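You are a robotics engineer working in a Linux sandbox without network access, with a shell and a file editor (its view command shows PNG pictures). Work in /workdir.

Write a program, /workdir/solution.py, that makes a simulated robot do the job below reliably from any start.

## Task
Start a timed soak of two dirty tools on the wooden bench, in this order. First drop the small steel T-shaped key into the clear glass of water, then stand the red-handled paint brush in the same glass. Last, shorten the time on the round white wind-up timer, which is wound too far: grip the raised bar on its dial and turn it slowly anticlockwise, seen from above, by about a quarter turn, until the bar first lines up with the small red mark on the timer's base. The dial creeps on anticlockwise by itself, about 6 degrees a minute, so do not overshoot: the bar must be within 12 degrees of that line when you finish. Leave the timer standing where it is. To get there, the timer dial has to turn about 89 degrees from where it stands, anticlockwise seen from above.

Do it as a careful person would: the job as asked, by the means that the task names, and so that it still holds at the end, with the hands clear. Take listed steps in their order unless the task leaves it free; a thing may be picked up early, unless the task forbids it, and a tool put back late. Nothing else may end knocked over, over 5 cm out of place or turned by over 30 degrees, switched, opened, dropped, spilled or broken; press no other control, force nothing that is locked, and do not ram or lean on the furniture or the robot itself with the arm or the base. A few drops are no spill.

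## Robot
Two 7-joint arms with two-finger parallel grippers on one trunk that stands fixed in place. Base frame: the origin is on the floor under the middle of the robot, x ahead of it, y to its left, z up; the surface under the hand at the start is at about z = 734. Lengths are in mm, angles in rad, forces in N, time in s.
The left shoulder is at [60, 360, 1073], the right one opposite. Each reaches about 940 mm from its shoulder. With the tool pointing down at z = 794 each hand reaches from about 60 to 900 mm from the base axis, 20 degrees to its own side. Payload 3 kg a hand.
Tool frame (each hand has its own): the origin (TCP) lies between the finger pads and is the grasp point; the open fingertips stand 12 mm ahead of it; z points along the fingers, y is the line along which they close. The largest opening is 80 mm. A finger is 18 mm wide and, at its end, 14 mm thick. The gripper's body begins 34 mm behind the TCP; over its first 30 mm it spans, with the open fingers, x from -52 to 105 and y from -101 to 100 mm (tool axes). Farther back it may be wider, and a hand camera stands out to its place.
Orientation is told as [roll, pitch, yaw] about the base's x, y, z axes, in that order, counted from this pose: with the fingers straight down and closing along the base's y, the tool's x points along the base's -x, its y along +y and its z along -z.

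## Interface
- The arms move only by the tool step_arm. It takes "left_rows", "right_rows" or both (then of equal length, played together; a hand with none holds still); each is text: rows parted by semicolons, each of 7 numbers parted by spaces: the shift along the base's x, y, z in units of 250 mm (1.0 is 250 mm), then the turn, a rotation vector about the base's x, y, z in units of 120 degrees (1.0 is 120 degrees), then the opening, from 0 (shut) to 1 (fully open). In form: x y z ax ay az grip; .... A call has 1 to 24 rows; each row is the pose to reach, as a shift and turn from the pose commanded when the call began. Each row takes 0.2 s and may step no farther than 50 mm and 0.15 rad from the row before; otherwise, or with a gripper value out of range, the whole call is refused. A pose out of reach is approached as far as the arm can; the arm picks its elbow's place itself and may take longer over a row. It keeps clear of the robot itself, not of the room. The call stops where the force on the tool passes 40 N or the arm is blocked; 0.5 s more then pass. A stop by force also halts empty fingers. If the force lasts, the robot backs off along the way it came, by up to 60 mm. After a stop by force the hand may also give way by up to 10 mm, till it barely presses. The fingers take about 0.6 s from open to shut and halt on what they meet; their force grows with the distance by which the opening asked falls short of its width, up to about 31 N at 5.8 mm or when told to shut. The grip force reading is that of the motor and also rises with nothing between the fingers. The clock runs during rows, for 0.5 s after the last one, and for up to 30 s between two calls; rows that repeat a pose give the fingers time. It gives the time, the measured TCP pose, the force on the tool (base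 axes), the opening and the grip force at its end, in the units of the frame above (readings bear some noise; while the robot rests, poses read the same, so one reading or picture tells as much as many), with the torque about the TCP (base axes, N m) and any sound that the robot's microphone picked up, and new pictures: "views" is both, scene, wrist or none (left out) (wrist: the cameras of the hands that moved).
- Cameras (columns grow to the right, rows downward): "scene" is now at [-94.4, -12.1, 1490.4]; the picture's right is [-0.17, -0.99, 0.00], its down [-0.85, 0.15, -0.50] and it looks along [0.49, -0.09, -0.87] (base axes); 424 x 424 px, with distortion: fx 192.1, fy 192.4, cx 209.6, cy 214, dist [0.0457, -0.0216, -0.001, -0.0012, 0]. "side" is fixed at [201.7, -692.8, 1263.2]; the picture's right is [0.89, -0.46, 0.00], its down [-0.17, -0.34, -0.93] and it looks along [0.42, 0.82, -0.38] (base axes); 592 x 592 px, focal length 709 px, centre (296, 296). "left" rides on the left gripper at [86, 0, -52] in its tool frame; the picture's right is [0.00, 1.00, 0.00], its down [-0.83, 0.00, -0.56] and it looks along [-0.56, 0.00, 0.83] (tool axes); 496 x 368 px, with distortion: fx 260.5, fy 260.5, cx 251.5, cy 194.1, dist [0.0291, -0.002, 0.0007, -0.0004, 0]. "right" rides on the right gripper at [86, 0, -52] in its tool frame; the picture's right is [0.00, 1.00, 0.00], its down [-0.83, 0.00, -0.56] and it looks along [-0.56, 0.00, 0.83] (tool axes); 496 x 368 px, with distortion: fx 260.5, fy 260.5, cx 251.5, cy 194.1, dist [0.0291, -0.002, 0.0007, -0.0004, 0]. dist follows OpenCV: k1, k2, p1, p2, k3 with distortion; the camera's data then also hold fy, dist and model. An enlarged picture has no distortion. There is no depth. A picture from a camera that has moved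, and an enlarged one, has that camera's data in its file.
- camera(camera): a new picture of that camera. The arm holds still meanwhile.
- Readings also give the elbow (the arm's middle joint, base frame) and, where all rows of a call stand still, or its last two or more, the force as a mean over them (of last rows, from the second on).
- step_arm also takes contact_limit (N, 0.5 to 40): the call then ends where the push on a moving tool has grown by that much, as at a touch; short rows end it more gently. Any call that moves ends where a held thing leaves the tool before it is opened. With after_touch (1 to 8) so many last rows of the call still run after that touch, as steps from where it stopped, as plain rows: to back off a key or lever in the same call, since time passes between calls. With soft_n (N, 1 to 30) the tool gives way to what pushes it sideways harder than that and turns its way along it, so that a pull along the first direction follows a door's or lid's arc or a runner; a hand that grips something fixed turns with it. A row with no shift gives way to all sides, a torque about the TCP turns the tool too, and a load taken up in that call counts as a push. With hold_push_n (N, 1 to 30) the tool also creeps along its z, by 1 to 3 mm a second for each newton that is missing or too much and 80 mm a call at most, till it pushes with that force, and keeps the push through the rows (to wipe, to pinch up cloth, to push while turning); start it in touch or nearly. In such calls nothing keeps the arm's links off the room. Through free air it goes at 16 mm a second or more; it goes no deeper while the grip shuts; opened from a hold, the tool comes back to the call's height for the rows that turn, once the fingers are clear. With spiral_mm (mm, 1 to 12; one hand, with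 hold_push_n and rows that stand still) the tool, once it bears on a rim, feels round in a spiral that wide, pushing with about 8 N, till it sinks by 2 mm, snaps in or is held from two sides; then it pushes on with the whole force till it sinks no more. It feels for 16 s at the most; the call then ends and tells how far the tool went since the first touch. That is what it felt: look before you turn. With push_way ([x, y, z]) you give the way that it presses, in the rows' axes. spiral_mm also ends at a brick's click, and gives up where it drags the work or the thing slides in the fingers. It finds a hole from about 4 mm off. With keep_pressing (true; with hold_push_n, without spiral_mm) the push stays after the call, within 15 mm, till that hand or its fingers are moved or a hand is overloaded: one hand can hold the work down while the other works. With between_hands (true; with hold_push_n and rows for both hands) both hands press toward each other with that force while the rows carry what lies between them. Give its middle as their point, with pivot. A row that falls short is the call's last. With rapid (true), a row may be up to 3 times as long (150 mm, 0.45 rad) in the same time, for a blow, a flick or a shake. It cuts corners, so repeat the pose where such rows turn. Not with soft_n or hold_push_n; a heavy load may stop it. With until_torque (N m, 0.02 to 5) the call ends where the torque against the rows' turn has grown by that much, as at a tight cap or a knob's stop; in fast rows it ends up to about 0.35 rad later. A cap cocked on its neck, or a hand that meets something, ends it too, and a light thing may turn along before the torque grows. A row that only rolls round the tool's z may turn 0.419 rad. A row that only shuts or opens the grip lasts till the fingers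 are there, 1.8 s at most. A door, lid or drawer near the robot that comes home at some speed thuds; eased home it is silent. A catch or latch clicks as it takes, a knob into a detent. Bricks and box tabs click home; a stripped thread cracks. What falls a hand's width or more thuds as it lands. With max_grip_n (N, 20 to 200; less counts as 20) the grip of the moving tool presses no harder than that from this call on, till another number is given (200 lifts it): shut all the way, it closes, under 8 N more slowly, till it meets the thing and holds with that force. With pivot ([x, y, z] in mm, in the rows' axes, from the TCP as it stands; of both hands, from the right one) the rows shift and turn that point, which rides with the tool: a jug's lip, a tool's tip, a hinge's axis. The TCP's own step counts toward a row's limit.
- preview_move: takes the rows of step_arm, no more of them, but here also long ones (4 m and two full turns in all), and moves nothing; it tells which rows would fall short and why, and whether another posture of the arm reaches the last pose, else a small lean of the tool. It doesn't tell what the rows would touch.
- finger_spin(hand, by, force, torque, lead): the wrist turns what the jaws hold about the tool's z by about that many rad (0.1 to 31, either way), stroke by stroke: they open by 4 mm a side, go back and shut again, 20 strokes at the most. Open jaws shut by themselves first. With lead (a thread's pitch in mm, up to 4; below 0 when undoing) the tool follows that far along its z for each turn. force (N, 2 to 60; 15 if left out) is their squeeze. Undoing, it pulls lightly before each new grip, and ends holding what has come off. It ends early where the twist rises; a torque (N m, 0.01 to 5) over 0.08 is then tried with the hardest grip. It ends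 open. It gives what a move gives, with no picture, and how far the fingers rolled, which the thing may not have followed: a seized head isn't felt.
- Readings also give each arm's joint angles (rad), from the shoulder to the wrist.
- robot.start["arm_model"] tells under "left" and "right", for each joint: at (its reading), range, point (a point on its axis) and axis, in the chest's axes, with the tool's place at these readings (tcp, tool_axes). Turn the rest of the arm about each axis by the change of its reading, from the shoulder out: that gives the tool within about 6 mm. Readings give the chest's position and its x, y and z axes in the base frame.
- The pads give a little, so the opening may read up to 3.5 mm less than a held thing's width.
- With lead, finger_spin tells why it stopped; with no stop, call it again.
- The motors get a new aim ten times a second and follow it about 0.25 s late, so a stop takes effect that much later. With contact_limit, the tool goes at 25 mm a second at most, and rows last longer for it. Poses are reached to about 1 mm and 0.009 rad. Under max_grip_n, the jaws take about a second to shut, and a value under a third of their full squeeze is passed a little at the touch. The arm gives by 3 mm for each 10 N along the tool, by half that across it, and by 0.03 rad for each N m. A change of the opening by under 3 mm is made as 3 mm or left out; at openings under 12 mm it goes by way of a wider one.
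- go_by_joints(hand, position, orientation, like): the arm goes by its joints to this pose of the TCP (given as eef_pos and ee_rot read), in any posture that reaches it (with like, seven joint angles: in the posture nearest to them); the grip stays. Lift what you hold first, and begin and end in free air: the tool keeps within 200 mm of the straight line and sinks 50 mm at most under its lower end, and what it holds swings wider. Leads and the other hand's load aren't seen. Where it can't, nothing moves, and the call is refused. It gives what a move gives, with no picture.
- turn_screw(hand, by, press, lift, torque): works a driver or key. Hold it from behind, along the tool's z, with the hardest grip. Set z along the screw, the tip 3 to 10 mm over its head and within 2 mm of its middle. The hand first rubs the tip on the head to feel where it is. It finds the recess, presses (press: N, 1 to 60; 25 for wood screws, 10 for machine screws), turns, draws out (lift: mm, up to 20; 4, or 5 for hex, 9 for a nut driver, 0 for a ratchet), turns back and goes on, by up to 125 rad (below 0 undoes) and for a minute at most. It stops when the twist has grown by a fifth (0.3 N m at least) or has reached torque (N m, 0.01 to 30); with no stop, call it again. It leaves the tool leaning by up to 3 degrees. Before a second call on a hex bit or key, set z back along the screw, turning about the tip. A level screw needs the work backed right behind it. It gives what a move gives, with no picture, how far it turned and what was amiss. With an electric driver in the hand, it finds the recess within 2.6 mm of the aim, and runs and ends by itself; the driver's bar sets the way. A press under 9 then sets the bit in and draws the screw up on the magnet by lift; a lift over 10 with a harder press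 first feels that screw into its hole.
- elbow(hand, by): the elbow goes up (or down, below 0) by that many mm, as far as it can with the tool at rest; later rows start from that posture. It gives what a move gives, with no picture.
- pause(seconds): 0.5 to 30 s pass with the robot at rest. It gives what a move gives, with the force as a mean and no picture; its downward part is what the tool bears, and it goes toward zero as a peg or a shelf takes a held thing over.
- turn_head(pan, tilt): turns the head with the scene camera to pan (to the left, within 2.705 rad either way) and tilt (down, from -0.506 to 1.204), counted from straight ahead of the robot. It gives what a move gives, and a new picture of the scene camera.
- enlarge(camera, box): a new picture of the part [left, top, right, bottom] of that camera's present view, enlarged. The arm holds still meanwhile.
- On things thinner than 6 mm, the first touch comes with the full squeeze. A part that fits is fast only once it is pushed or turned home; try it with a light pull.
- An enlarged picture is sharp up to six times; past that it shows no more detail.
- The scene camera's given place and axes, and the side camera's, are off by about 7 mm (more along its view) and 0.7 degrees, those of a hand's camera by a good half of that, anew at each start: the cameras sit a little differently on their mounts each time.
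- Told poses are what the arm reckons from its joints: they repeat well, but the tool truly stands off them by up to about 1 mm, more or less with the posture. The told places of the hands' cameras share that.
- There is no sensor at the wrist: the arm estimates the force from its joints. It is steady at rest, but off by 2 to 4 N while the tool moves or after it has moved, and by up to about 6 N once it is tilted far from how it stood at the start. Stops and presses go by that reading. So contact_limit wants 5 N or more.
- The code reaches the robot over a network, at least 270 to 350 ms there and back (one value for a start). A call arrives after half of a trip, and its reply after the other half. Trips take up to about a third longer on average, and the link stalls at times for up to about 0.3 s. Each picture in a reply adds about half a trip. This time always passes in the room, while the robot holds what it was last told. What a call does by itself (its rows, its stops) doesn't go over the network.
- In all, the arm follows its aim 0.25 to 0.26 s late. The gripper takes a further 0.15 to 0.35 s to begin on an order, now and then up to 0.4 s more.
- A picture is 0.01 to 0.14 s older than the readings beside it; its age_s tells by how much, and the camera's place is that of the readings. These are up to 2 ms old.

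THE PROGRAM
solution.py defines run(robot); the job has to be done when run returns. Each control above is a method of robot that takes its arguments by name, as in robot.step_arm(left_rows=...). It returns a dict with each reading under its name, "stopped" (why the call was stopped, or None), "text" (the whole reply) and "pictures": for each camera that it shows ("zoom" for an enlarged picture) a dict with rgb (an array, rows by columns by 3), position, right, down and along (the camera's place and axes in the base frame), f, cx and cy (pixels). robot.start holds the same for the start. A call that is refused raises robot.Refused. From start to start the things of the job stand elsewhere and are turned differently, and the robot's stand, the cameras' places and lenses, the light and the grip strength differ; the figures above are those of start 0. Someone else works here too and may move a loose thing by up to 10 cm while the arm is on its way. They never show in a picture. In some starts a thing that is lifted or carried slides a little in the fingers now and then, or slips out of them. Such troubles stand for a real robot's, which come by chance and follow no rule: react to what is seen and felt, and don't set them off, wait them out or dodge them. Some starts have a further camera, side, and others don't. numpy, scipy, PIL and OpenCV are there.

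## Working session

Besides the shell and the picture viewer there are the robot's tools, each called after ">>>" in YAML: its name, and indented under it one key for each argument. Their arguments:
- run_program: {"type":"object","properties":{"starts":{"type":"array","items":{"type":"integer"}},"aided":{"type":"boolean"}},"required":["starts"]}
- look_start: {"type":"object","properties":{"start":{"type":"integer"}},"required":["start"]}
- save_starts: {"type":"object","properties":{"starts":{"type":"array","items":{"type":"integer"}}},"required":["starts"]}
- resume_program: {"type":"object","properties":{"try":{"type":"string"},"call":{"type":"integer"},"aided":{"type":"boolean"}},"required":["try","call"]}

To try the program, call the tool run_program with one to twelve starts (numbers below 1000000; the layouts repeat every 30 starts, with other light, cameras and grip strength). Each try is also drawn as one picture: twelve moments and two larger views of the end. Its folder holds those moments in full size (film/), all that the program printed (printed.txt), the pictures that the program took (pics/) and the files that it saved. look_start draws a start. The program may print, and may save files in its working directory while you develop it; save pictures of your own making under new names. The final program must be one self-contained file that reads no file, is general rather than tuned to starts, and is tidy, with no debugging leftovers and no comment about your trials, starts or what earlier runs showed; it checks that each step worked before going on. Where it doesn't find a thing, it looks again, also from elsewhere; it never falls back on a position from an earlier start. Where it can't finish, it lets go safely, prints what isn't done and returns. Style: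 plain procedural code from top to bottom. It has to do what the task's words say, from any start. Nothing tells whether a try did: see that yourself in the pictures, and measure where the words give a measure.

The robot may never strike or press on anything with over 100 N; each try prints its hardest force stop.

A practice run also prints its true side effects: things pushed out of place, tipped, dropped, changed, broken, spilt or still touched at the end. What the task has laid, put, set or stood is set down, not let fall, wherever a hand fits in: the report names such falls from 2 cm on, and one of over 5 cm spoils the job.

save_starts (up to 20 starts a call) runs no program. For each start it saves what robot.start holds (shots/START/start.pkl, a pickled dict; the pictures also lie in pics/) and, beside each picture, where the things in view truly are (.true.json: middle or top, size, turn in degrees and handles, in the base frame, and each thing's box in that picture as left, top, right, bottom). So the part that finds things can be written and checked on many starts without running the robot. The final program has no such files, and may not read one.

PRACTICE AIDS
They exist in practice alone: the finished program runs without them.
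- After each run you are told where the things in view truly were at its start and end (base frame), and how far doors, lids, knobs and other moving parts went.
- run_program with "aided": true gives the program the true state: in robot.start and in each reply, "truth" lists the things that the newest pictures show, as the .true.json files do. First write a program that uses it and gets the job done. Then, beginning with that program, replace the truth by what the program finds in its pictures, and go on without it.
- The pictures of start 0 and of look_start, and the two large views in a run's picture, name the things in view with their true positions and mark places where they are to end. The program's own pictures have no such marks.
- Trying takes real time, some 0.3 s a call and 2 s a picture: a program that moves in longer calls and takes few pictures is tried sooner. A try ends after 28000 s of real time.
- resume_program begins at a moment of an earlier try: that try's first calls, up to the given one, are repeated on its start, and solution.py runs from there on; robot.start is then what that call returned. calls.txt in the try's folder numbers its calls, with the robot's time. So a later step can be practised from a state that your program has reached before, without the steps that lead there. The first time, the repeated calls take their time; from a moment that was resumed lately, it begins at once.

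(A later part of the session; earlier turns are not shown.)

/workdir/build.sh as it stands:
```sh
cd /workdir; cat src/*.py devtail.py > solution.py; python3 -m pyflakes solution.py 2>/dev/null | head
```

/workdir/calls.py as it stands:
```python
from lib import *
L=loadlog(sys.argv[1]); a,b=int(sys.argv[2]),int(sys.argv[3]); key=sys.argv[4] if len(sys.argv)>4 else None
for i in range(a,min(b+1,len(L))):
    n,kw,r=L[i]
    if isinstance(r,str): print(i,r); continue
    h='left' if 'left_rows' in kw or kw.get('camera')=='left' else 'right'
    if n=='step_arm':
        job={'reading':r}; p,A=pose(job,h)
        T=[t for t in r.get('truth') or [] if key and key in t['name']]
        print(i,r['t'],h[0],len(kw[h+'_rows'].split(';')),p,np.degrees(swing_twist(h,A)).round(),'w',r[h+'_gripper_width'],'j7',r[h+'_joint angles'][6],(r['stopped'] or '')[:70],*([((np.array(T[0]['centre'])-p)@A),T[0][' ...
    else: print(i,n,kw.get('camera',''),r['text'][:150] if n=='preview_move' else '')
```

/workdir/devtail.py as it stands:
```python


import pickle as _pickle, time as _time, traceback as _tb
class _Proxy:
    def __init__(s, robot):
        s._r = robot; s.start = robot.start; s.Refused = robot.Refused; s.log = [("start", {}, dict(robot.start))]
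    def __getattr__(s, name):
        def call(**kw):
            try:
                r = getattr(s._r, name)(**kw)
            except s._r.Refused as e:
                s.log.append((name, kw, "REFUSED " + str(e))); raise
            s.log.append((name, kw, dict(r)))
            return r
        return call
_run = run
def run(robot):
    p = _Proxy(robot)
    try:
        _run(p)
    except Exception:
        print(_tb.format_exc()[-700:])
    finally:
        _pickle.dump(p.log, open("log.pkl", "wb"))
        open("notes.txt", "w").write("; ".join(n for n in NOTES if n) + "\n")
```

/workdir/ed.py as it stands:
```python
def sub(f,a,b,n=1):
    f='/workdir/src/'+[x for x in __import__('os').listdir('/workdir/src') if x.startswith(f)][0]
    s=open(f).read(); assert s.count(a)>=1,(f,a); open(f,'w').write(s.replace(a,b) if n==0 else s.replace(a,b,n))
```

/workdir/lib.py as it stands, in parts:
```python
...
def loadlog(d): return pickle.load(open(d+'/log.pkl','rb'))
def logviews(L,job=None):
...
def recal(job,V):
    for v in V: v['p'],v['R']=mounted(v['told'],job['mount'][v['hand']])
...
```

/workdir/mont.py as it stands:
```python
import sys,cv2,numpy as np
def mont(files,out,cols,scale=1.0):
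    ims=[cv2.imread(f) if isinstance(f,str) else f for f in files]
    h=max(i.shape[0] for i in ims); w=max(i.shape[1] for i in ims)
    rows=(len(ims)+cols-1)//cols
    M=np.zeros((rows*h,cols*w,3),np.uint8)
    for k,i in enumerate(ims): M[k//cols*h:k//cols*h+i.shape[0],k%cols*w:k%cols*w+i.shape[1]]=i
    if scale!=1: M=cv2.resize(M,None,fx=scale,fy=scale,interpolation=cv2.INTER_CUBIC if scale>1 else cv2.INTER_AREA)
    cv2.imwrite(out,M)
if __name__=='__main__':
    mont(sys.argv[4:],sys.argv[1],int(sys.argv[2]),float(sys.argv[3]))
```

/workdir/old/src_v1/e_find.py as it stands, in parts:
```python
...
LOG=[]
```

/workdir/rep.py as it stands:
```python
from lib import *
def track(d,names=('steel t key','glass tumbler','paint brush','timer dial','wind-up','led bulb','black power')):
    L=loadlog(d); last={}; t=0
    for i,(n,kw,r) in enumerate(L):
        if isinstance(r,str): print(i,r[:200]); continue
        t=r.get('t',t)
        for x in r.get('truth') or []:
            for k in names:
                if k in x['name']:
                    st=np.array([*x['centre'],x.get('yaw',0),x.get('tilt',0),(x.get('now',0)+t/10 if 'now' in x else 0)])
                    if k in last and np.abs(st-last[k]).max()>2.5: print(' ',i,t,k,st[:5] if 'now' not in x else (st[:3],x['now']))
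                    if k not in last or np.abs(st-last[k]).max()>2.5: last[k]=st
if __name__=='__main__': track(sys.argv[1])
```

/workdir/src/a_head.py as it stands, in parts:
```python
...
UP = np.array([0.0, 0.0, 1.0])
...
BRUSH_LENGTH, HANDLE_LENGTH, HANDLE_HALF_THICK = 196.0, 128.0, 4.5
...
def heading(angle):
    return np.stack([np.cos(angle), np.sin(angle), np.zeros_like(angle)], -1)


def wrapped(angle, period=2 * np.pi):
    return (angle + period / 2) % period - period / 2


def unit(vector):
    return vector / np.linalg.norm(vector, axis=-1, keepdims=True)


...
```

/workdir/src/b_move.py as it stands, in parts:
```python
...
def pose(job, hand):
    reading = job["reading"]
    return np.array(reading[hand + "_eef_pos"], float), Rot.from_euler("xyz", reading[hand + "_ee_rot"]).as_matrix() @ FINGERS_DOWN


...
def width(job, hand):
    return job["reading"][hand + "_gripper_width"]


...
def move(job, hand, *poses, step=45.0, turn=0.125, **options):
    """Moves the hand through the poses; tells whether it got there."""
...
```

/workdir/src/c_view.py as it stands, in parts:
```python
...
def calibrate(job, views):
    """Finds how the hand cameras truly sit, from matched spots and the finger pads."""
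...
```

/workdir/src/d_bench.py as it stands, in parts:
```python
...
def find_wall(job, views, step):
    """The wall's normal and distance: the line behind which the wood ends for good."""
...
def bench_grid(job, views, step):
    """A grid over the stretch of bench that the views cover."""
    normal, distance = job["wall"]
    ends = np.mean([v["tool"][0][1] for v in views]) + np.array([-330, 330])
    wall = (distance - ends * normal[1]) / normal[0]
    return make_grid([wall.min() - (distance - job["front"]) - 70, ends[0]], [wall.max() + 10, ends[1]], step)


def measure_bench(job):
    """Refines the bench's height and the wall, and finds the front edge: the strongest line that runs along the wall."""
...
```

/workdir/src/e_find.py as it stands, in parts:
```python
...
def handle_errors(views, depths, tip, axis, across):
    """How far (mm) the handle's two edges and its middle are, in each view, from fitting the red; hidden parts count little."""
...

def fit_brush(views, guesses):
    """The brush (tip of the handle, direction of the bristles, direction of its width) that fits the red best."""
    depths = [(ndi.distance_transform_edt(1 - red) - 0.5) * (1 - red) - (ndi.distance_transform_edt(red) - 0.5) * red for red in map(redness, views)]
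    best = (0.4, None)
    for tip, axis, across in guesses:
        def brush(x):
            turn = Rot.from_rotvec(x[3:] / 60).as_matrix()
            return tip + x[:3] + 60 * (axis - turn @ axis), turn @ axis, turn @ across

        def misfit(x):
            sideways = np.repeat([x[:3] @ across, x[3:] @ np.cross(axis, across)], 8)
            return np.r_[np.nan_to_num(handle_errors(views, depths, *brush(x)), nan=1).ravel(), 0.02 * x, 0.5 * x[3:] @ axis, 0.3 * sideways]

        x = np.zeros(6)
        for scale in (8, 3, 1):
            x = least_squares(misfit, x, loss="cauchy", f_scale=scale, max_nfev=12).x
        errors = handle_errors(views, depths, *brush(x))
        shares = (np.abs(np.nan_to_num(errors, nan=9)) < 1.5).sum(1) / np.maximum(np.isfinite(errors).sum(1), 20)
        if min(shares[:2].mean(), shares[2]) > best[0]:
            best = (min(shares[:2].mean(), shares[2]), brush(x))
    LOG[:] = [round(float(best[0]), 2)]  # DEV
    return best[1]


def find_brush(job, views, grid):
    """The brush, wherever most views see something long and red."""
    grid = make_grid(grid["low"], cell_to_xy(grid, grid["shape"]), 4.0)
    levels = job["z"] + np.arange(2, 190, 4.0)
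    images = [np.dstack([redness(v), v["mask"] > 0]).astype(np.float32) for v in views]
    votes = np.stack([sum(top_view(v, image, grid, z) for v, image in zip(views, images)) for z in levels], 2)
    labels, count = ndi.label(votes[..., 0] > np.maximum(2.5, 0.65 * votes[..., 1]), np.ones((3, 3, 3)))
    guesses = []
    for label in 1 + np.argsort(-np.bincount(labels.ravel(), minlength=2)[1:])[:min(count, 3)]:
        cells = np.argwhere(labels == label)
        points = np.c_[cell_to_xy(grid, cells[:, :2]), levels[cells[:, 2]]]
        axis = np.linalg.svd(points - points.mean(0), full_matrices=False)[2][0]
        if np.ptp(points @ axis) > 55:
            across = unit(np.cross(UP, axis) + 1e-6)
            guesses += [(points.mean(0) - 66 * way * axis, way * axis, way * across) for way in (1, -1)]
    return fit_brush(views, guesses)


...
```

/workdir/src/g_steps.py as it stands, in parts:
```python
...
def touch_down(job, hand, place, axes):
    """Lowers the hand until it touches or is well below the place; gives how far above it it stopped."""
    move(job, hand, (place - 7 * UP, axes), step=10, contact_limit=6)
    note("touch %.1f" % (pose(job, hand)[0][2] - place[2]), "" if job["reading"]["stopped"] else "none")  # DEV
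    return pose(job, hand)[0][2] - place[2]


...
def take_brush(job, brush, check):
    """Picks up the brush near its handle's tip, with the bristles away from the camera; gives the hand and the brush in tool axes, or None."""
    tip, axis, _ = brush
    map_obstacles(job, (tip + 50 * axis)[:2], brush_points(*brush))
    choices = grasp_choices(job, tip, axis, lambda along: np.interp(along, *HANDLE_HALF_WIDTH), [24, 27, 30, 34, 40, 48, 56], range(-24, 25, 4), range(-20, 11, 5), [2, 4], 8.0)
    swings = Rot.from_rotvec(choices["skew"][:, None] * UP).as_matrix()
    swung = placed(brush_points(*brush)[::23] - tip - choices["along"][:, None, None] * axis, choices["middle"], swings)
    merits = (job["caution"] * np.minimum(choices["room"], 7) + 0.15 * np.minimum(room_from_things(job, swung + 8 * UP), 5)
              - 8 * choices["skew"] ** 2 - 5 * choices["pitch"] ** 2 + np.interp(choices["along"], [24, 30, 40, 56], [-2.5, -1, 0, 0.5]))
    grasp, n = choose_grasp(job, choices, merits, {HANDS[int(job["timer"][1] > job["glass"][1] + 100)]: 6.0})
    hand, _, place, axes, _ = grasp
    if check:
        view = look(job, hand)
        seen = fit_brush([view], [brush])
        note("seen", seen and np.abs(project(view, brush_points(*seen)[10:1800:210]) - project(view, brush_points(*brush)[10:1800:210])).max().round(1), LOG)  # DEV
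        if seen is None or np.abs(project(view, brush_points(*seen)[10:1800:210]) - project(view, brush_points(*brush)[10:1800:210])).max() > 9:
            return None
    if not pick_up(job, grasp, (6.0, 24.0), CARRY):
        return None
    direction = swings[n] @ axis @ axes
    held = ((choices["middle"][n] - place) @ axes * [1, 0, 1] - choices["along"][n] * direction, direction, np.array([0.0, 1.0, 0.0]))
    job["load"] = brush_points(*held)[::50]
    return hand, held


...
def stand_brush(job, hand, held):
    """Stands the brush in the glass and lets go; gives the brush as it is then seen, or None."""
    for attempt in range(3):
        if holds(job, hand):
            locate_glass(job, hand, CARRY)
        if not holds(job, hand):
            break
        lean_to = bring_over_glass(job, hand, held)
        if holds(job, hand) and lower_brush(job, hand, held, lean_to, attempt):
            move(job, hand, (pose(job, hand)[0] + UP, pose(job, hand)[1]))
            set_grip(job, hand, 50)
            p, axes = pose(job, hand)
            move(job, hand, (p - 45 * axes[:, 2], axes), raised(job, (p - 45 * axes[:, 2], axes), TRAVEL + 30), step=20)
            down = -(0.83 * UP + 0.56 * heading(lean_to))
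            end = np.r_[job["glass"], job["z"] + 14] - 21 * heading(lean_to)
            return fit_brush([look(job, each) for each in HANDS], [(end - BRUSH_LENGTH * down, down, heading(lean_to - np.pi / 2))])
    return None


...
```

```bash
cd /workdir && for d in runs/022_*; do echo "== $d"; cat $d/notes.txt; done; python3 calls.py runs/022_start181 46 55
```

```text
== runs/022_start181

KEY t46 [602,-77,740] [0.81]; l m-5 s25 try3; a4 s-30 p-18 y-35 o25 r-1; seen [-1,-1] [0.82]; touch -1.3; w 4.8 F24 up1.2; glass [-0,-1] [0.67]; drop [-45,-45] r18; rim [0,-0] [0.67]; in [1,1] [0.86]; 
BRUSH t93 [646,-249,817] [0.78]; end [20,-380,-52]
== runs/022_start184

KEY t50 [586,-29,739] [0.81]; r m-2 s94; a-4 s20 p-36 y205 o18 r3; seen [0,-0] [0.79]; touch -0.4; w 4.8 F38 up0.0; glass [0,0] [0.56]; drop [0,0] r50; rim [1,1] [0.59]; in [-2,-0] [0.82]; 
BRUSH t93 [557,115,742] [0.66]; r m1 s24; a27 s24 p-15 y56 o34 r4; seen 2.9 [0.95]; touch -0.3; w 17.0 F37 up0.0; glass [1,-0] [0.68]; lean 120; watch 170; watch 120; held [-5,10,-13] [0.89]; rim [-1,1] [0.77]; low 10; low 8; held [3,-2,-8] [0.69]; rim [-1,0] [0.59]; end [10,-20,19]; end [12,-21,14]; 
DIAL t169 [717,-63] [45,117]; r m28 s73; q0 p0 sh1.0 r14; touch -0.6; w 4.5; T 0.07 F [2.2, 0.3, 28.7] z-2.1; 
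DIAL t203 [717,-62] [115,118]
== runs/022_start187

KEY t47 [501,-198,739] [0.73]; r m8 s314; a4 s0 p0 y85 o18 r10; seen [-1,-1] [0.78]; touch -0.9; w 5.1 F22 up0.0; glass [-0,1] [0.62]; drop [0,-35] r30; rim [-0,1] [0.72]; in [2,2] [0.83]; 
BRUSH t92 [596,-248,819] [0.73]; end [18,-377,-53]; r m8 s46; a56 s12 p-5 y-92 o31 r7; seen None [0.4]; G None [0.1]; SURVEY brush 0; G [0,-1] [0.69]; 
BRUSH t166 [509,65,742] [0.52]; r m-0 s95; a24 s24 p-15 y56 o32 r3; touch -1.2; w 17.3 F22 up-0.2; glass [0,1] [0.57]; lean 120; watch 170; watch 120; held [-5,9,-3] [0.83]; rim [0,-1] [0.77]; low 7; held [2,-1,-1] [0.68]; rim [-0,-2] [0.53]; end [6,-11,16]; end [10,-20,18]; 
DIAL t239 [667,-112] [52,117]; r m28 s138; q0 p0 sh1.0 r14; touch -1.2; w 4.8; T -0.11 F [2.6, 0.3, 29.4] z-2.8; 
DIAL t271 [665,-112] [115,118]
== runs/022_start193

KEY t47 [609,-79,739] [0.83]; l m-2 s16 try3; a10 s-10 p-18 y-22 o15 r-1; seen [-1,-0] [0.82]; touch -0.7; w 4.8 F34 up0.1; glass [0,0] [0.58]; drop [45,-45] r23; rim [1,0] [0.89]; in [-0,1] [0.82]; 
BRUSH t97 [556,65,740] [0.69]; r m1 s73; a30 s24 p-10 y55 o35 r3; seen 2.5 [0.95]; touch -0.4; w 18.0 F34 up0.0; glass [0,0] [0.69]; lean 120; watch 170; watch 120; held [-10,1,0] [0.83]; rim [-1,-0] [0.69]; low 8; held [3,-3,-6] [0.69]; rim [-1,0] [0.49]; end [7,-17,20]; end [14,-21,13]; 
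DIAL t173 [717,-113] [46,117]; r m28 s92; q0 p0 sh1.0 r14; touch -0.5; w 4.5; T -0.02 F [5.8, -1.4, 27.8] z-1.8; 
DIAL t207 [717,-110] [115,119]
== runs/022_start194

KEY t47 [619,-84,738] [0.81]; l m0 s7 try1; a10 s-30 p-18 y-20 o25 r5; seen [-0,0] [0.81]; touch 0.2; w 4.8 F30 up1.0; glass [0,-0] [0.65]; drop [45,-45] r23; rim [0,0] [0.84]; in [-0,0] [0.84]; 
BRUSH t97 [556,66,740] [0.77]; r m0 s57; a27 s24 p-15 y55 o34 r3; seen 3.1 [0.95]; touch 0.5; w 17.7 F30 up-0.2; glass [-0,1] [0.63]; lean 120; watch 170; watch 120; held [-3,10,-6] [0.87]; rim [0,-0] [0.71]; low 11; low 8; held [89,95,32] [0.79]; rim [-0,-1] [0.54]; end [74,73,96]; watch 170; watch 120; held [1,-3,-8] [0.86]; rim [0,-0] [0.73]; low 10; low 7; held [101,104,46] [0.81]; rim [-0,-1] [0.53]; end [76,88,109]; watch 170; watch 120; held [4,-2,-8] [0.88]; rim [0,-0] [0.73]; low 12; low 9; held [99,105,40] [0.68]; rim [-0,-1] [0.57]; end [81,78,112]; watch 170; watch 120; held [3,-3,-8] [0.87]; rim [0,-0] [0.72]; low 10; low 8; held [5,-3,-8] [0.71]; rim [-0,-1] [0.53]; end [8,-21,21]; end [13,-22,14]; 
DIAL t237 [717,-113] [52,117]; r m28 s92; q0 p0 sh1.0 r14; touch 0.5; w 4.8; T -0.17 F [1.2, -2.6, 29.9] z-1.4; 
DIAL t269 [715,-111] [115,118]
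== runs/022_start198

KEY t46 [821,0,739] [0.87]; l m0 s5; a-4 s-10 p18 y-29 o18 r2; seen [-1,1] [0.85]; touch -1.2; w 4.7 F25 up-0.1; glass [0,-1] [0.65]; drop [0,-20] r29; rim [-1,0] [0.66]; in [0,1] [0.85]; 
BRUSH t92 [607,67,741] [0.72]; r m1 s18; a27 s24 p-15 y55 o34 r4; seen 1.2 [0.95]; touch -0.6; w 18.3 F25 up-0.1; glass [-0,1] [0.66]; lean 120; watch 170; watch 120; held [-5,3,3] [0.84]; rim [2,-0] [0.69]; low 7; held [-0,-6,-7] [0.69]; rim [0,-1] [0.56]; end [4,-20,15]; end [16,-21,21]; 
DIAL t166 [767,-112] [44,117]; r m28 s45; q0 p0 sh1.0 r13; touch -0.6; w 4.7; T -0.01 F [2.5, 2.6, 31.0] z-2.3; 
DIAL t199 [765,-112] [115,118]
46 89.3 l 1 [596.1 -16.9 839.5] [ 44.   8. -80.] w 19.8 j7 -0.949 
47 90.8 l 3 [596.2 -17.5 885.7] [ 44.   8. -80.] w 19.8 j7 -0.983 
48 93.2 l 5 [602.2 -52.  903.4] [ 19.   3. -80.] w 80.1 j7 -1.042 
49 enlarge left 
50 100.7 l 14 [ 502.7  450.6 1055.6] [ -0.  -0. -80.] w 80.1 j7 -1.953 
51 preview_move  right hand would fall short: row 5, 6, 7 (row 5: joint 2, 7 at its end (1 is at the shoulder); short by 6.0 mm and 0.873 rad; another posture of the a
52 preview_move  right hand would fall short: row 5, 6, 7 (row 5: joint 2, 7 at its end (1 is at the shoulder); short by 6.0 mm and 0.925 rad; another posture of the a
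53 preview_move  right hand would fall short: row 5, 6, 7 (row 5: joint 2, 7 at its end (1 is at the shoulder); short by 7.0 mm and 0.977 rad; another posture of the a
54 preview_move  right hand would fall short: row 5, 6, 7 (row 5: joint 2, 7 at its end (1 is at the shoulder); short by 7.0 mm and 1.047 rad; another posture of the a
55 preview_move  right hand would fall short: row 5, 6, 7 (row 5: joint 2, 7 at its end (1 is at the shoulder); short by 7.0 mm and 1.082 rad; another posture of the a
```

```bash
cd /workdir && python3 calls.py runs/022_start187 48 72; python3 rep.py runs/022_start187 | head -20; python3 - <<'E'
from lib import *
L=loadlog('runs/022_start187')
for i,(n,kw,r) in enumerate(L):
    if not isinstance(r,str) and r.get('stopped') and 'changed by' not in r['stopped']: print(i,r['text'][:900])
E
```

```text
48 101.5 r 22 [ 578.5 -207.8  965.4] [ -1.   1. -51.] w 79.6 j7 1.223 
49 104.2 r 9 [ 587.4 -281.5  865.7] [  5.  -0. -92.] w 79.6 j7 1.679 
50 camera right 
51 107.4 r 9 [ 540.7 -224.   964.8] [  7.   6. -50.] w 79.6 j7 0.991 
52 camera right 
53 109.6 r 4 [ 631.4 -224.2  965.8] [  7.   6. -50.] w 79.6 j7 1.042 
54 camera right 
55 112.0 r 5 [ 629.3 -354.4  965.6] [  7.   6. -50.] w 79.6 j7 0.805 
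56 camera right 
57 114.2 r 4 [ 541.  -354.2  964.9] [  7.   6. -50.] w 79.6 j7 0.747 
58 camera right 
59 117.8 r 9 [ 455.4 -450.  1054.8] [-0. -0.  0.] w 79.6 j7 -0.237 
60 121.8 l 16 [ 641.8 -101.6  965.2] [ -11.  -11. -225.] w 79.9 j7 -2.918 
61 camera left 
62 125.4 l 11 [635.7 -82.1 965.7] [   4.  -22. -170.] w 79.9 j7 -1.808 
63 camera left 
64 129.0 l 11 [642.2 -47.  965.4] [   4.   -2. -115.] w 79.9 j7 -1.189 
65 camera left 
66 132.3 l 10 [609.5 -58.7 965.2] [  8.   5. -60.] w 79.9 j7 -0.269 
67 camera left 
68 135.7 l 10 [580.9 -76.  965.3] [ -1.  -5. -10.] w 79.9 j7 0.616 
69 camera left 
70 139.1 l 10 [ 603.8 -104.8  965.5] [-8.  8. 45.] w 79.9 j7 1.374 
71 camera left 
72 144.1 l 14 [ 455.3  450.3 1055.3] [-0.  0.  0.] w 79.9 j7 -0.106 
  36 77.2 steel t key [ 499. -199.  768.  -95.    0.]
  37 78.9 steel t key [ 500. -200.  867.  -95.    1.]
  38 81.3 steel t key [547.  26. 901. -94.   4.]
  40 83.8 steel t key [545. -10. 867. -95.  35.]
  41 86.1 steel t key [543.  -8. 831. -94.  35.]
  43 88.1 steel t key [546.  -6. 750. -88.   0.]
  91 188.6 black power [607.  61. 749. 176.   0.]
  92 190.1 paint brush [567. 146. 742.  61.   1.]
  93 191.9 paint brush [568. 146. 771.  61.   0.]
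  94 195.0 paint brush [ 568.  146. 1027.   61.    0.]
  95 196.4 paint brush [ 601.   85. 1043.   61.   11.]
  98 202.6 paint brush [579.  13. 972. -17.  56.]
  99 204.9 paint brush [539.  14. 952. -46.  74.]
  107 214.8 paint brush [532.  16. 937. -57.  74.]
  108 220.2 paint brush [531.  17. 840. -58.  64.]
  112 224.0 paint brush [537.  28. 834. -71.  56.]
  127 260.3 timer dial (array([ 669., -111.,  763.]), 194.2)
  128 262.4 timer dial (array([ 669., -111.,  763.]), 183.2)
  129 264.2 timer dial (array([ 664., -113.,  763.]), 183.1)
  129 264.2 wind-up [ 664. -113.  747.  -62.    0.]
33 t: 72.9
left_eef_pos: [453.5, 449.9, 1053.9]
left_ee_rot: [0.003, -0.004, -2.597]
left_contact_force: [1.2, 2.0, 0.4]
left_torque: [-0.21, 0.01, 0.19]
left_gripper_width: 79.9
left_grip_force: 0.1
left_joint angles: [-0.796, -0.487, 0.538, 2.541, 0.286, 1.047, -3.054]
left_elbow: [30.9, 269.9, 1384.9]
right_eef_pos: [499.9, -202.0, 747.0]
right_ee_rot: [0.0, 0.003, 1.49]
right_contact_force: [0.0, -0.2, -0.4]
right_torque: [-0.12, 0.13, 0.01]
right_gripper_width: 18.4
right_grip_force: 0.1
right_joint angles: [-0.157, 0.546, 0.382, 2.4, -0.728, 0.302, -0.611]
right_elbow: [292.1, -365.8, 1303.0]
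right joints allow a turn about the tool's z of: [4.014, -3.316]
chest position: [0.2, 0.1, 1073.0]
chest axes: [[1.0, 0.0, -0.0001], [0.0, 1.0, 0.0], [0.0001, 0.0, 1.0]]
head pan, tilt: [-0.037, 0.874]
stops so far: 1, the hardest at 40 N
stopped in row 13 (right hand): the force on the tool pas
```

```bash
cd /workdir && python3 calls.py runs/022_start187 27 37 key; python3 - <<'E'
from lib import *
L=loadlog('runs/022_start187')
print(L[33][2]['text'][880:]); print(L[33][1]); print(L[32][2]['right_contact_force'],L[32][2]['right_joint angles'])
print([ (t['name'],t['centre'],t['size']) for t in L[30][2]['truth'] if np.hypot(t['centre'][0]-500,t['centre'][1]+200)<150])
E
```

```text
27 preview_move  every row is in reach
28 62.0 r 22 [ 500.  -200.6  932.7] [-0.  0. 85.] w 79.9 j7 -1.154  [ -2.1   0.7 194.7] -94.0 0
29 63.2 r 2 [ 500.  -202.3  865. ] [ 0. -0. 85.] w 79.9 j7 -0.939  [ -2.4   1.3 127. ] -94.0 0
30 camera right 
31 66.0 r 1 [ 500.2 -202.4  865. ] [ 0. -0. 85.] w 18.4 j7 -0.941  [ -2.5   1.5 127. ] -94.0 0
32 67.0 r 1 [ 500.1 -202.3  865. ] [-0.  0. 85.] w 18.4 j7 -0.929  [ -3.6   1.4 127. ] -94.0 0
33 72.9 r 13 [ 499.9 -202.   747. ] [-0.  0. 85.] w 18.4 j7 -0.611 stopped in row 13 (right hand): the force on the tool passed its limit [-2.9  1.1  9. ] -94.0 0
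34 73.9 r 1 [ 499.9 -202.   747.1] [-0.  0. 85.] w 18.4 j7 -0.611  [-2.9  1.1  9.1] -94.0 0
35 75.4 r 1 [ 499.9 -202.   747.1] [-0.  0. 85.] w 5.1 j7 -0.611  [-2.9  1.1  9.1] -95.0 0
36 77.2 r 5 [ 500.2 -202.2  776.7] [-0.  0. 85.] w 5.1 j7 -0.677  [-3.1  1.5  8.7] -95.0 0
37 78.9 r 4 [ 500.4 -202.9  875.8] [ 0.  0. 85.] w 5.1 j7 -0.981  [-2.8  0.6  8.8] -95.0 1
orce on the tool passed its limit at 40 N (the readings are from after the stop); the commanded pose is now the measured one
{'right_rows': '0.00004 0.00013 -0.03819 0.00011 -0.00001 0.00006 0.22500;0.00008 0.00027 -0.07637 0.00022 -0.00002 0.00013 0.22500;0.00011 0.00040 -0.11456 0.00033 -0.00003 0.00019 0.22500;0.00015 0.00054 -0.15275 0.00044 -0.00003 0.00025 0.22500;0.00019 0.00067 -0.19093 0.00055 -0.00004 0.00032 0.22500;0.00023 0.00080 -0.22912 0.00066 -0.00005 0.00038 0.22500;0.00026 0.00094 -0.26731 0.00077 -0.00006 0.00044 0.22500;0.00030 0.00107 -0.30550 0.00088 -0.00007 0.00051 0.22500;0.00034 0.00120 -0.34368 0.00099 -0.00008 0.00057 0.22500;0.00038 0.00134 -0.38187 0.00110 -0.00009 0.00064 0.22500;0.00041 0.00147 -0.42006 0.00121 -0.00010 0.00070 0.22500;0.00045 0.00161 -0.45824 0.00132 -0.00011 0.00076 0.22500;0.00049 0.00174 -0.49643 0.00143 -0.00011 0.00083 0.22500', 'contact_limit': 6}
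[0.3, 0.0, -1.0] [-0.449, 0.209, 0.756, 2.501, -0.304, 0.51, -0.929]Traceback (most recent call last):
  File "<stdin>", line 4, in <module>
KeyError: 'size'
```

```bash
cd /workdir && python3 - <<'E'
from ed import sub
s=open('src/e_find.py').read()
a=s.index('def fit_brush('); b=s.index('def find_brush(')
new='''def fit_brush(job, views, guesses):
    """The brush (tip of the handle, direction of the bristles, direction of its width) that fits the red best."""
    depths = [(ndi.distance_transform_edt(1 - red) - 0.5) * (1 - red) - (ndi.distance_transform_edt(red) - 0.5) * red for red in map(redness, views)]
    best = (0.33, None)
    for tip, axis, across in guesses:
        def brush(x):
            turn = Rot.from_rotvec(x[3:] / 60).as_matrix()
            return tip + x[:3] + 60 * (axis - turn @ axis), turn @ axis, turn @ across

        def misfit(x, scale):
            errors = np.nan_to_num(handle_errors(views, depths, *brush(x)), nan=1).ravel()
            sideways = np.array([x[:3] @ across, x[3:] @ np.cross(axis, across)])
            return np.r_[scale * np.arcsinh(errors / scale) / (1 + np.abs(errors) / (8 * scale)) ** 0.5, 0.02 * x, 0.5 * x[3:] @ axis, 0.5 * sideways]

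        x = np.zeros(6)
        for scale in (8, 3, 1):
            x = least_squares(misfit, x, args=(scale,), max_nfev=12).x
        errors = handle_errors(views, depths, *brush(x))
        shares = (np.abs(np.nan_to_num(errors, nan=9)) < 1.5).sum(1) / np.where(np.isnan(errors), 0.25, 1).sum(1)
        score = min(shares[:2].mean(), shares[2])
        LOG.append(round(float(score), 2))  # DEV
        if score > best[0] and (brush(x)[0] + np.outer([0, BRUSH_LENGTH], brush(x)[1]))[:, 2].min() > job["z"] - 10:
            best = (score, brush(x))
    LOG[:] = [round(float(best[0]), 2)]  # DEV
    return best[1]


'''
new=new.replace("scale * np.arcsinh(errors / scale) / (1 + np.abs(errors) / (8 * scale)) ** 0.5","np.sign(errors) * scale * np.sqrt(np.log1p((errors / scale) ** 2))")
open('src/e_find.py','w').write(s[:a]+new+s[b:])
sub('e','fit_brush(views, guesses)','fit_brush(job, views, guesses)')
sub('g','fit_brush([view]','fit_brush(job, [view]')
sub('g','fit_brush(views,','fit_brush(job, views,')
sub('g','fit_brush([look','fit_brush(job, [look')
sub('g','''    move(job, hand, (place - 7 * UP, axes), step=10, contact_limit=6)
''','''    ups = [up for up in range(7, -8, -2) if place[2] + up < pose(job, hand)[0][2]]
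    move(job, hand, *[(place + up * UP, axes) for up in ups], step=10, contact_limit=6)
''')
E
cat > v4.py <<'E'
from lib import *
import os
from multiprocessing import Pool
def one(d):
    L=loadlog(d)
    if 'truth' not in L[0][2] or L[0][2]['t']>0: return ''
    job,V=logviews(L); job['views']=V[:12]; calibrate(job,V[:12]); recal(job,V)
    job['wall']=None; find_wall(job,V[:12],4.0); measure_bench(job)
    t=[v['truth']['medium red paint brush'] for v in V[:12] if 'medium red paint brush' in v['truth']][0]
    class Lg(list):
        def __setitem__(s,k,v): s.best=v
    import lib; lib.LOG=Lg(); t0=time.time()
    b=find_brush(job,V[:12],bench_grid(job,V[:12],1.0)); ax=heading(np.radians(t['yaw']))
    return '%s %s %s %s %.1fs'%(d[5:],b and (b[0]-np.array(t['centre'])+98*ax).round(1),b and np.degrees(wrapped(np.arctan2(b[1][1],b[1][0])-np.radians(t['yaw']))).round(1),list(lib.LOG),time.time()-t0)
if __name__=='__main__':
    ds=[d for d in sorted(glob.glob('runs/01[358]_start*')+glob.glob('runs/0[2-9]*_start*')) if os.path.exists(d+'/log.pkl')]
    for r in Pool(4).map(one,ds):
        if r: print(r)
E
nproc; OMP_NUM_THREADS=1 python3 v4.py
```

```text
2
013_start110 [ 0.3 -1.5  1.4] 0.4 [0.68, 0.36, 0.14, 0.12, 0.06, 0.03] 4.5s
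013_start150 [-0.3 -0.2 -0.5] 0.0 [0.32, 0.28, 0.77, 0.4] 3.9s
015_start110 [ 0.3 -1.5  1.4] 0.4 [0.66, 0.34, 0.09, 0.07, 0.12, 0.09] 3.4s
015_start129 [ 0.7 -1.3  1.5] 0.8 [0.68, 0.39, 0.1, 0.04, 0.08, 0.08] 1.6s
015_start132 [ 0.5  0.7 -0.5] 0.1 [0.25, 0.23, 0.71, 0.42] 3.2s
015_start150 [-0.4 -0.5  0.2] 0.2 [0.29, 0.33, 0.77, 0.37] 3.6s
018_start110 [ 0.1 -1.7  1.5] 0.4 [0.67, 0.38, 0.08, 0.14, 0.11, 0.12] 3.4s
018_start129 [ 1.  -1.2  1.2] 0.8 [0.67, 0.42, 0.07, 0.1, 0.06, 0.07] 4.7s
018_start132 [ 0.4  0.5 -0.5] 0.1 [0.23, 0.21, 0.71, 0.41] 3.5s
018_start150 [-0.5 -0.3 -0.3] -0.0 [0.25, 0.31, 0.76, 0.41] 2.4s
022_start181 [ 0.7 -0.4  0.7] 0.3 [0.24, 0.24, 0.63, 0.38, 0.17, 0.16] 4.5s
022_start184 [ 0.3 -0.8  0.3] 0.8 [0.63, 0.35, 0.11, 0.08, 0.12, 0.08] 3.6s
022_start187 [ 0.9 -1.4  0.1] 0.5 [0.11, 0.14, 0.65, 0.34, 0.17, 0.16] 4.2s
022_start193 [-0.7 -0.6 -0.3] 0.2 [0.16, 0.14, 0.69, 0.41, 0.15, 0.14] 4.0s
022_start194 [-0.8 -0.  -1.2] -0.1 [0.32, 0.3, 0.76, 0.39] 1.8s
022_start198 [0.4 1.  0. ] 0.0 [0.25, 0.15, 0.72, 0.42, 0.16, 0.13] 1.8s
```

```bash
cd /workdir && python3 -c "
from ed import sub
sub('e','best = (0.33, None)','best = (0.42, None)')
" && python3 - <<'E'
from lib import *
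import os
rng=np.random.default_rng(0)
for d in sorted(glob.glob('runs/022_start*')+glob.glob('runs/018_start*')):
    L=loadlog(d); job,V=logviews(L); calibrate(job,V[:12]); recal(job,V)
    for k,a in enumerate(V[12:-1],12):
        t=a['truth'].get('medium red paint brush')
        if not t or a['zoom'] or t['tilt']<45: continue
        cen=np.array(t['centre']); yaw,tilt=np.radians([t['yaw'],t['tilt']])
        ax=heading(yaw)*np.cos(tilt)-UP*np.sin(tilt); tip=cen-98*ax
        job['reading']=[r for n,kw,r in L[:a['call']] if not isinstance(r,str) and 'left_eef_pos' in r][-1]
        p,A=pose(job,'right')
        if a['hand']=='right': continue
        if width(job,'right')<30:
            vs=[V[k-1],a] if V[k-1]['hand']=='left' and a['call']-V[k-1]['call']<4 and not V[k-1]['zoom'] else [a]
            t0=(tip-p)@A*[1,0,1]+[2,0,-1]; a0=unit(ax@A*[1,0,1]+[0,0,0.03])
            turns = [A @ Rot.from_rotvec([0, angle, 0]).as_matrix() for angle in (0, 0.3, -0.3,0.7,1.2)]
            b=fit_brush(job,vs,[(p+T@t0,T@a0,T@[0,1,0]) for T in turns]); tag='held%d'%len(vs)
        else:
            lean_to=np.radians(120); g=np.array(a['truth']['glass tumbler']['centre'][:2]); down = -(0.83 * UP + 0.56 * heading(lean_to)); end = np.r_[g, 734 + 14] - 21 * heading(lean_to)
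            vs=[v for v in V if abs(v['call']-a['call'])<2]
            b=fit_brush(job,vs,[(end - BRUSH_LENGTH * down, down, heading(lean_to - np.pi / 2))]); tag='rest%d'%len(vs)
        print(d[5:],a['call'],tag,b and ((b[0]+196*b[1]-tip-196*ax)@A).round(),LOG)
E
```

```text
018_start110 65 held1 [-1. -0. -1.] [0.81]
018_start110 69 held1 [-2. -1. -7.] [0.84]
018_start110 76 held1 [-1. -1. -7.] [0.73]
018_start110 80 held1 [-2. -6. -5.] [0.81]
018_start110 84 held1 [-2. -0.  0.] [0.81]
018_start110 89 held1 [-0.  8.  2.] [0.65]
018_start110 95 rest2 [-1. -2. -1.] [0.77]
018_start129 84 held1 [-0. -5.  1.] [0.71]
018_start129 89 held1 [-1. -6.  2.] [0.69]
018_start129 95 rest2 [-0.  1. -0.] [0.89]
018_start132 81 held1 [-1. -0.  1.] [0.81]
018_start132 85 held1 [ 1. -5. -0.] [0.81]
018_start132 90 held1 [ 1. -4.  1.] [0.73]
018_start132 96 rest2 [ 0. -3. -2.] [0.88]
018_start150 64 held1 [-1. -2.  1.] [0.81]
018_start150 69 held1 [ 2. 14.  2.] [0.66]
018_start150 75 rest2 [-0. -2. -2.] [0.87]
022_start184 64 held1 [ 4. -2.  5.] [0.92]
022_start184 67 held2 [-1. -1.  0.] [0.89]
022_start184 72 held1 [ -2. -15.  -2.] [0.71]
022_start184 78 rest2 [-0.  3. -1.] [0.79]
022_start187 102 held1 [ 3. -2.  3.] [0.92]
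022_start187 105 held2 [-1. -3. -1.] [0.83]
022_start187 109 held1 [ -1. -10.   1.] [0.68]
022_start187 115 rest2 [ 0. -1. -4.] [0.63]
022_start193 68 held1 [ 2. -2.  4.] [0.84]
022_start193 71 held2 [-2. -2.  1.] [0.83]
022_start193 75 held1 [-2. -5.  2.] [0.69]
022_start193 81 rest2 [-2.  0. -1.] [0.9]
022_start194 68 held1 [ 2. -1.  6.] [0.92]
022_start194 71 held2 [-1. -1.  1.] [0.87]
022_start194 76 held1 [-2. -7.  2.] [0.71]
022_start194 81 held1 [ 3. -2.  7.] [0.89]
022_start194 84 held2 [-2. -3.  1.] [0.85]
022_start194 89 held1 [ -2. -13.  -0.] [0.71]
022_start194 94 held1 [ 1. -1.  4.] [0.89]
022_start194 97 held2 [-1. -2.  1.] [0.88]
022_start194 102 held1 [ -3. -10.   0.] [0.73]
022_start194 107 held1 [ 1. -2.  6.] [0.9]
022_start194 110 held2 [-2. -2.  2.] [0.87]
022_start194 115 held1 [-1. -5.  1.] [0.73]
022_start194 121 rest2 [-1.  1. -1.] [0.75]
022_start198 65 held1 [ 8. -0. -1.] [0.85]
022_start198 68 held2 [-1. -1.  0.] [0.83]
022_start198 72 held1 [ -4. -22.  -0.] [0.74]
022_start198 78 rest2 [ 1. -1. -2.] [0.88]
```

```bash
cd /workdir && python3 -c "
from ed import sub
sub('e','0.5 * sideways]','sideways]')
" && sh build.sh
```

```text
(no output)
```

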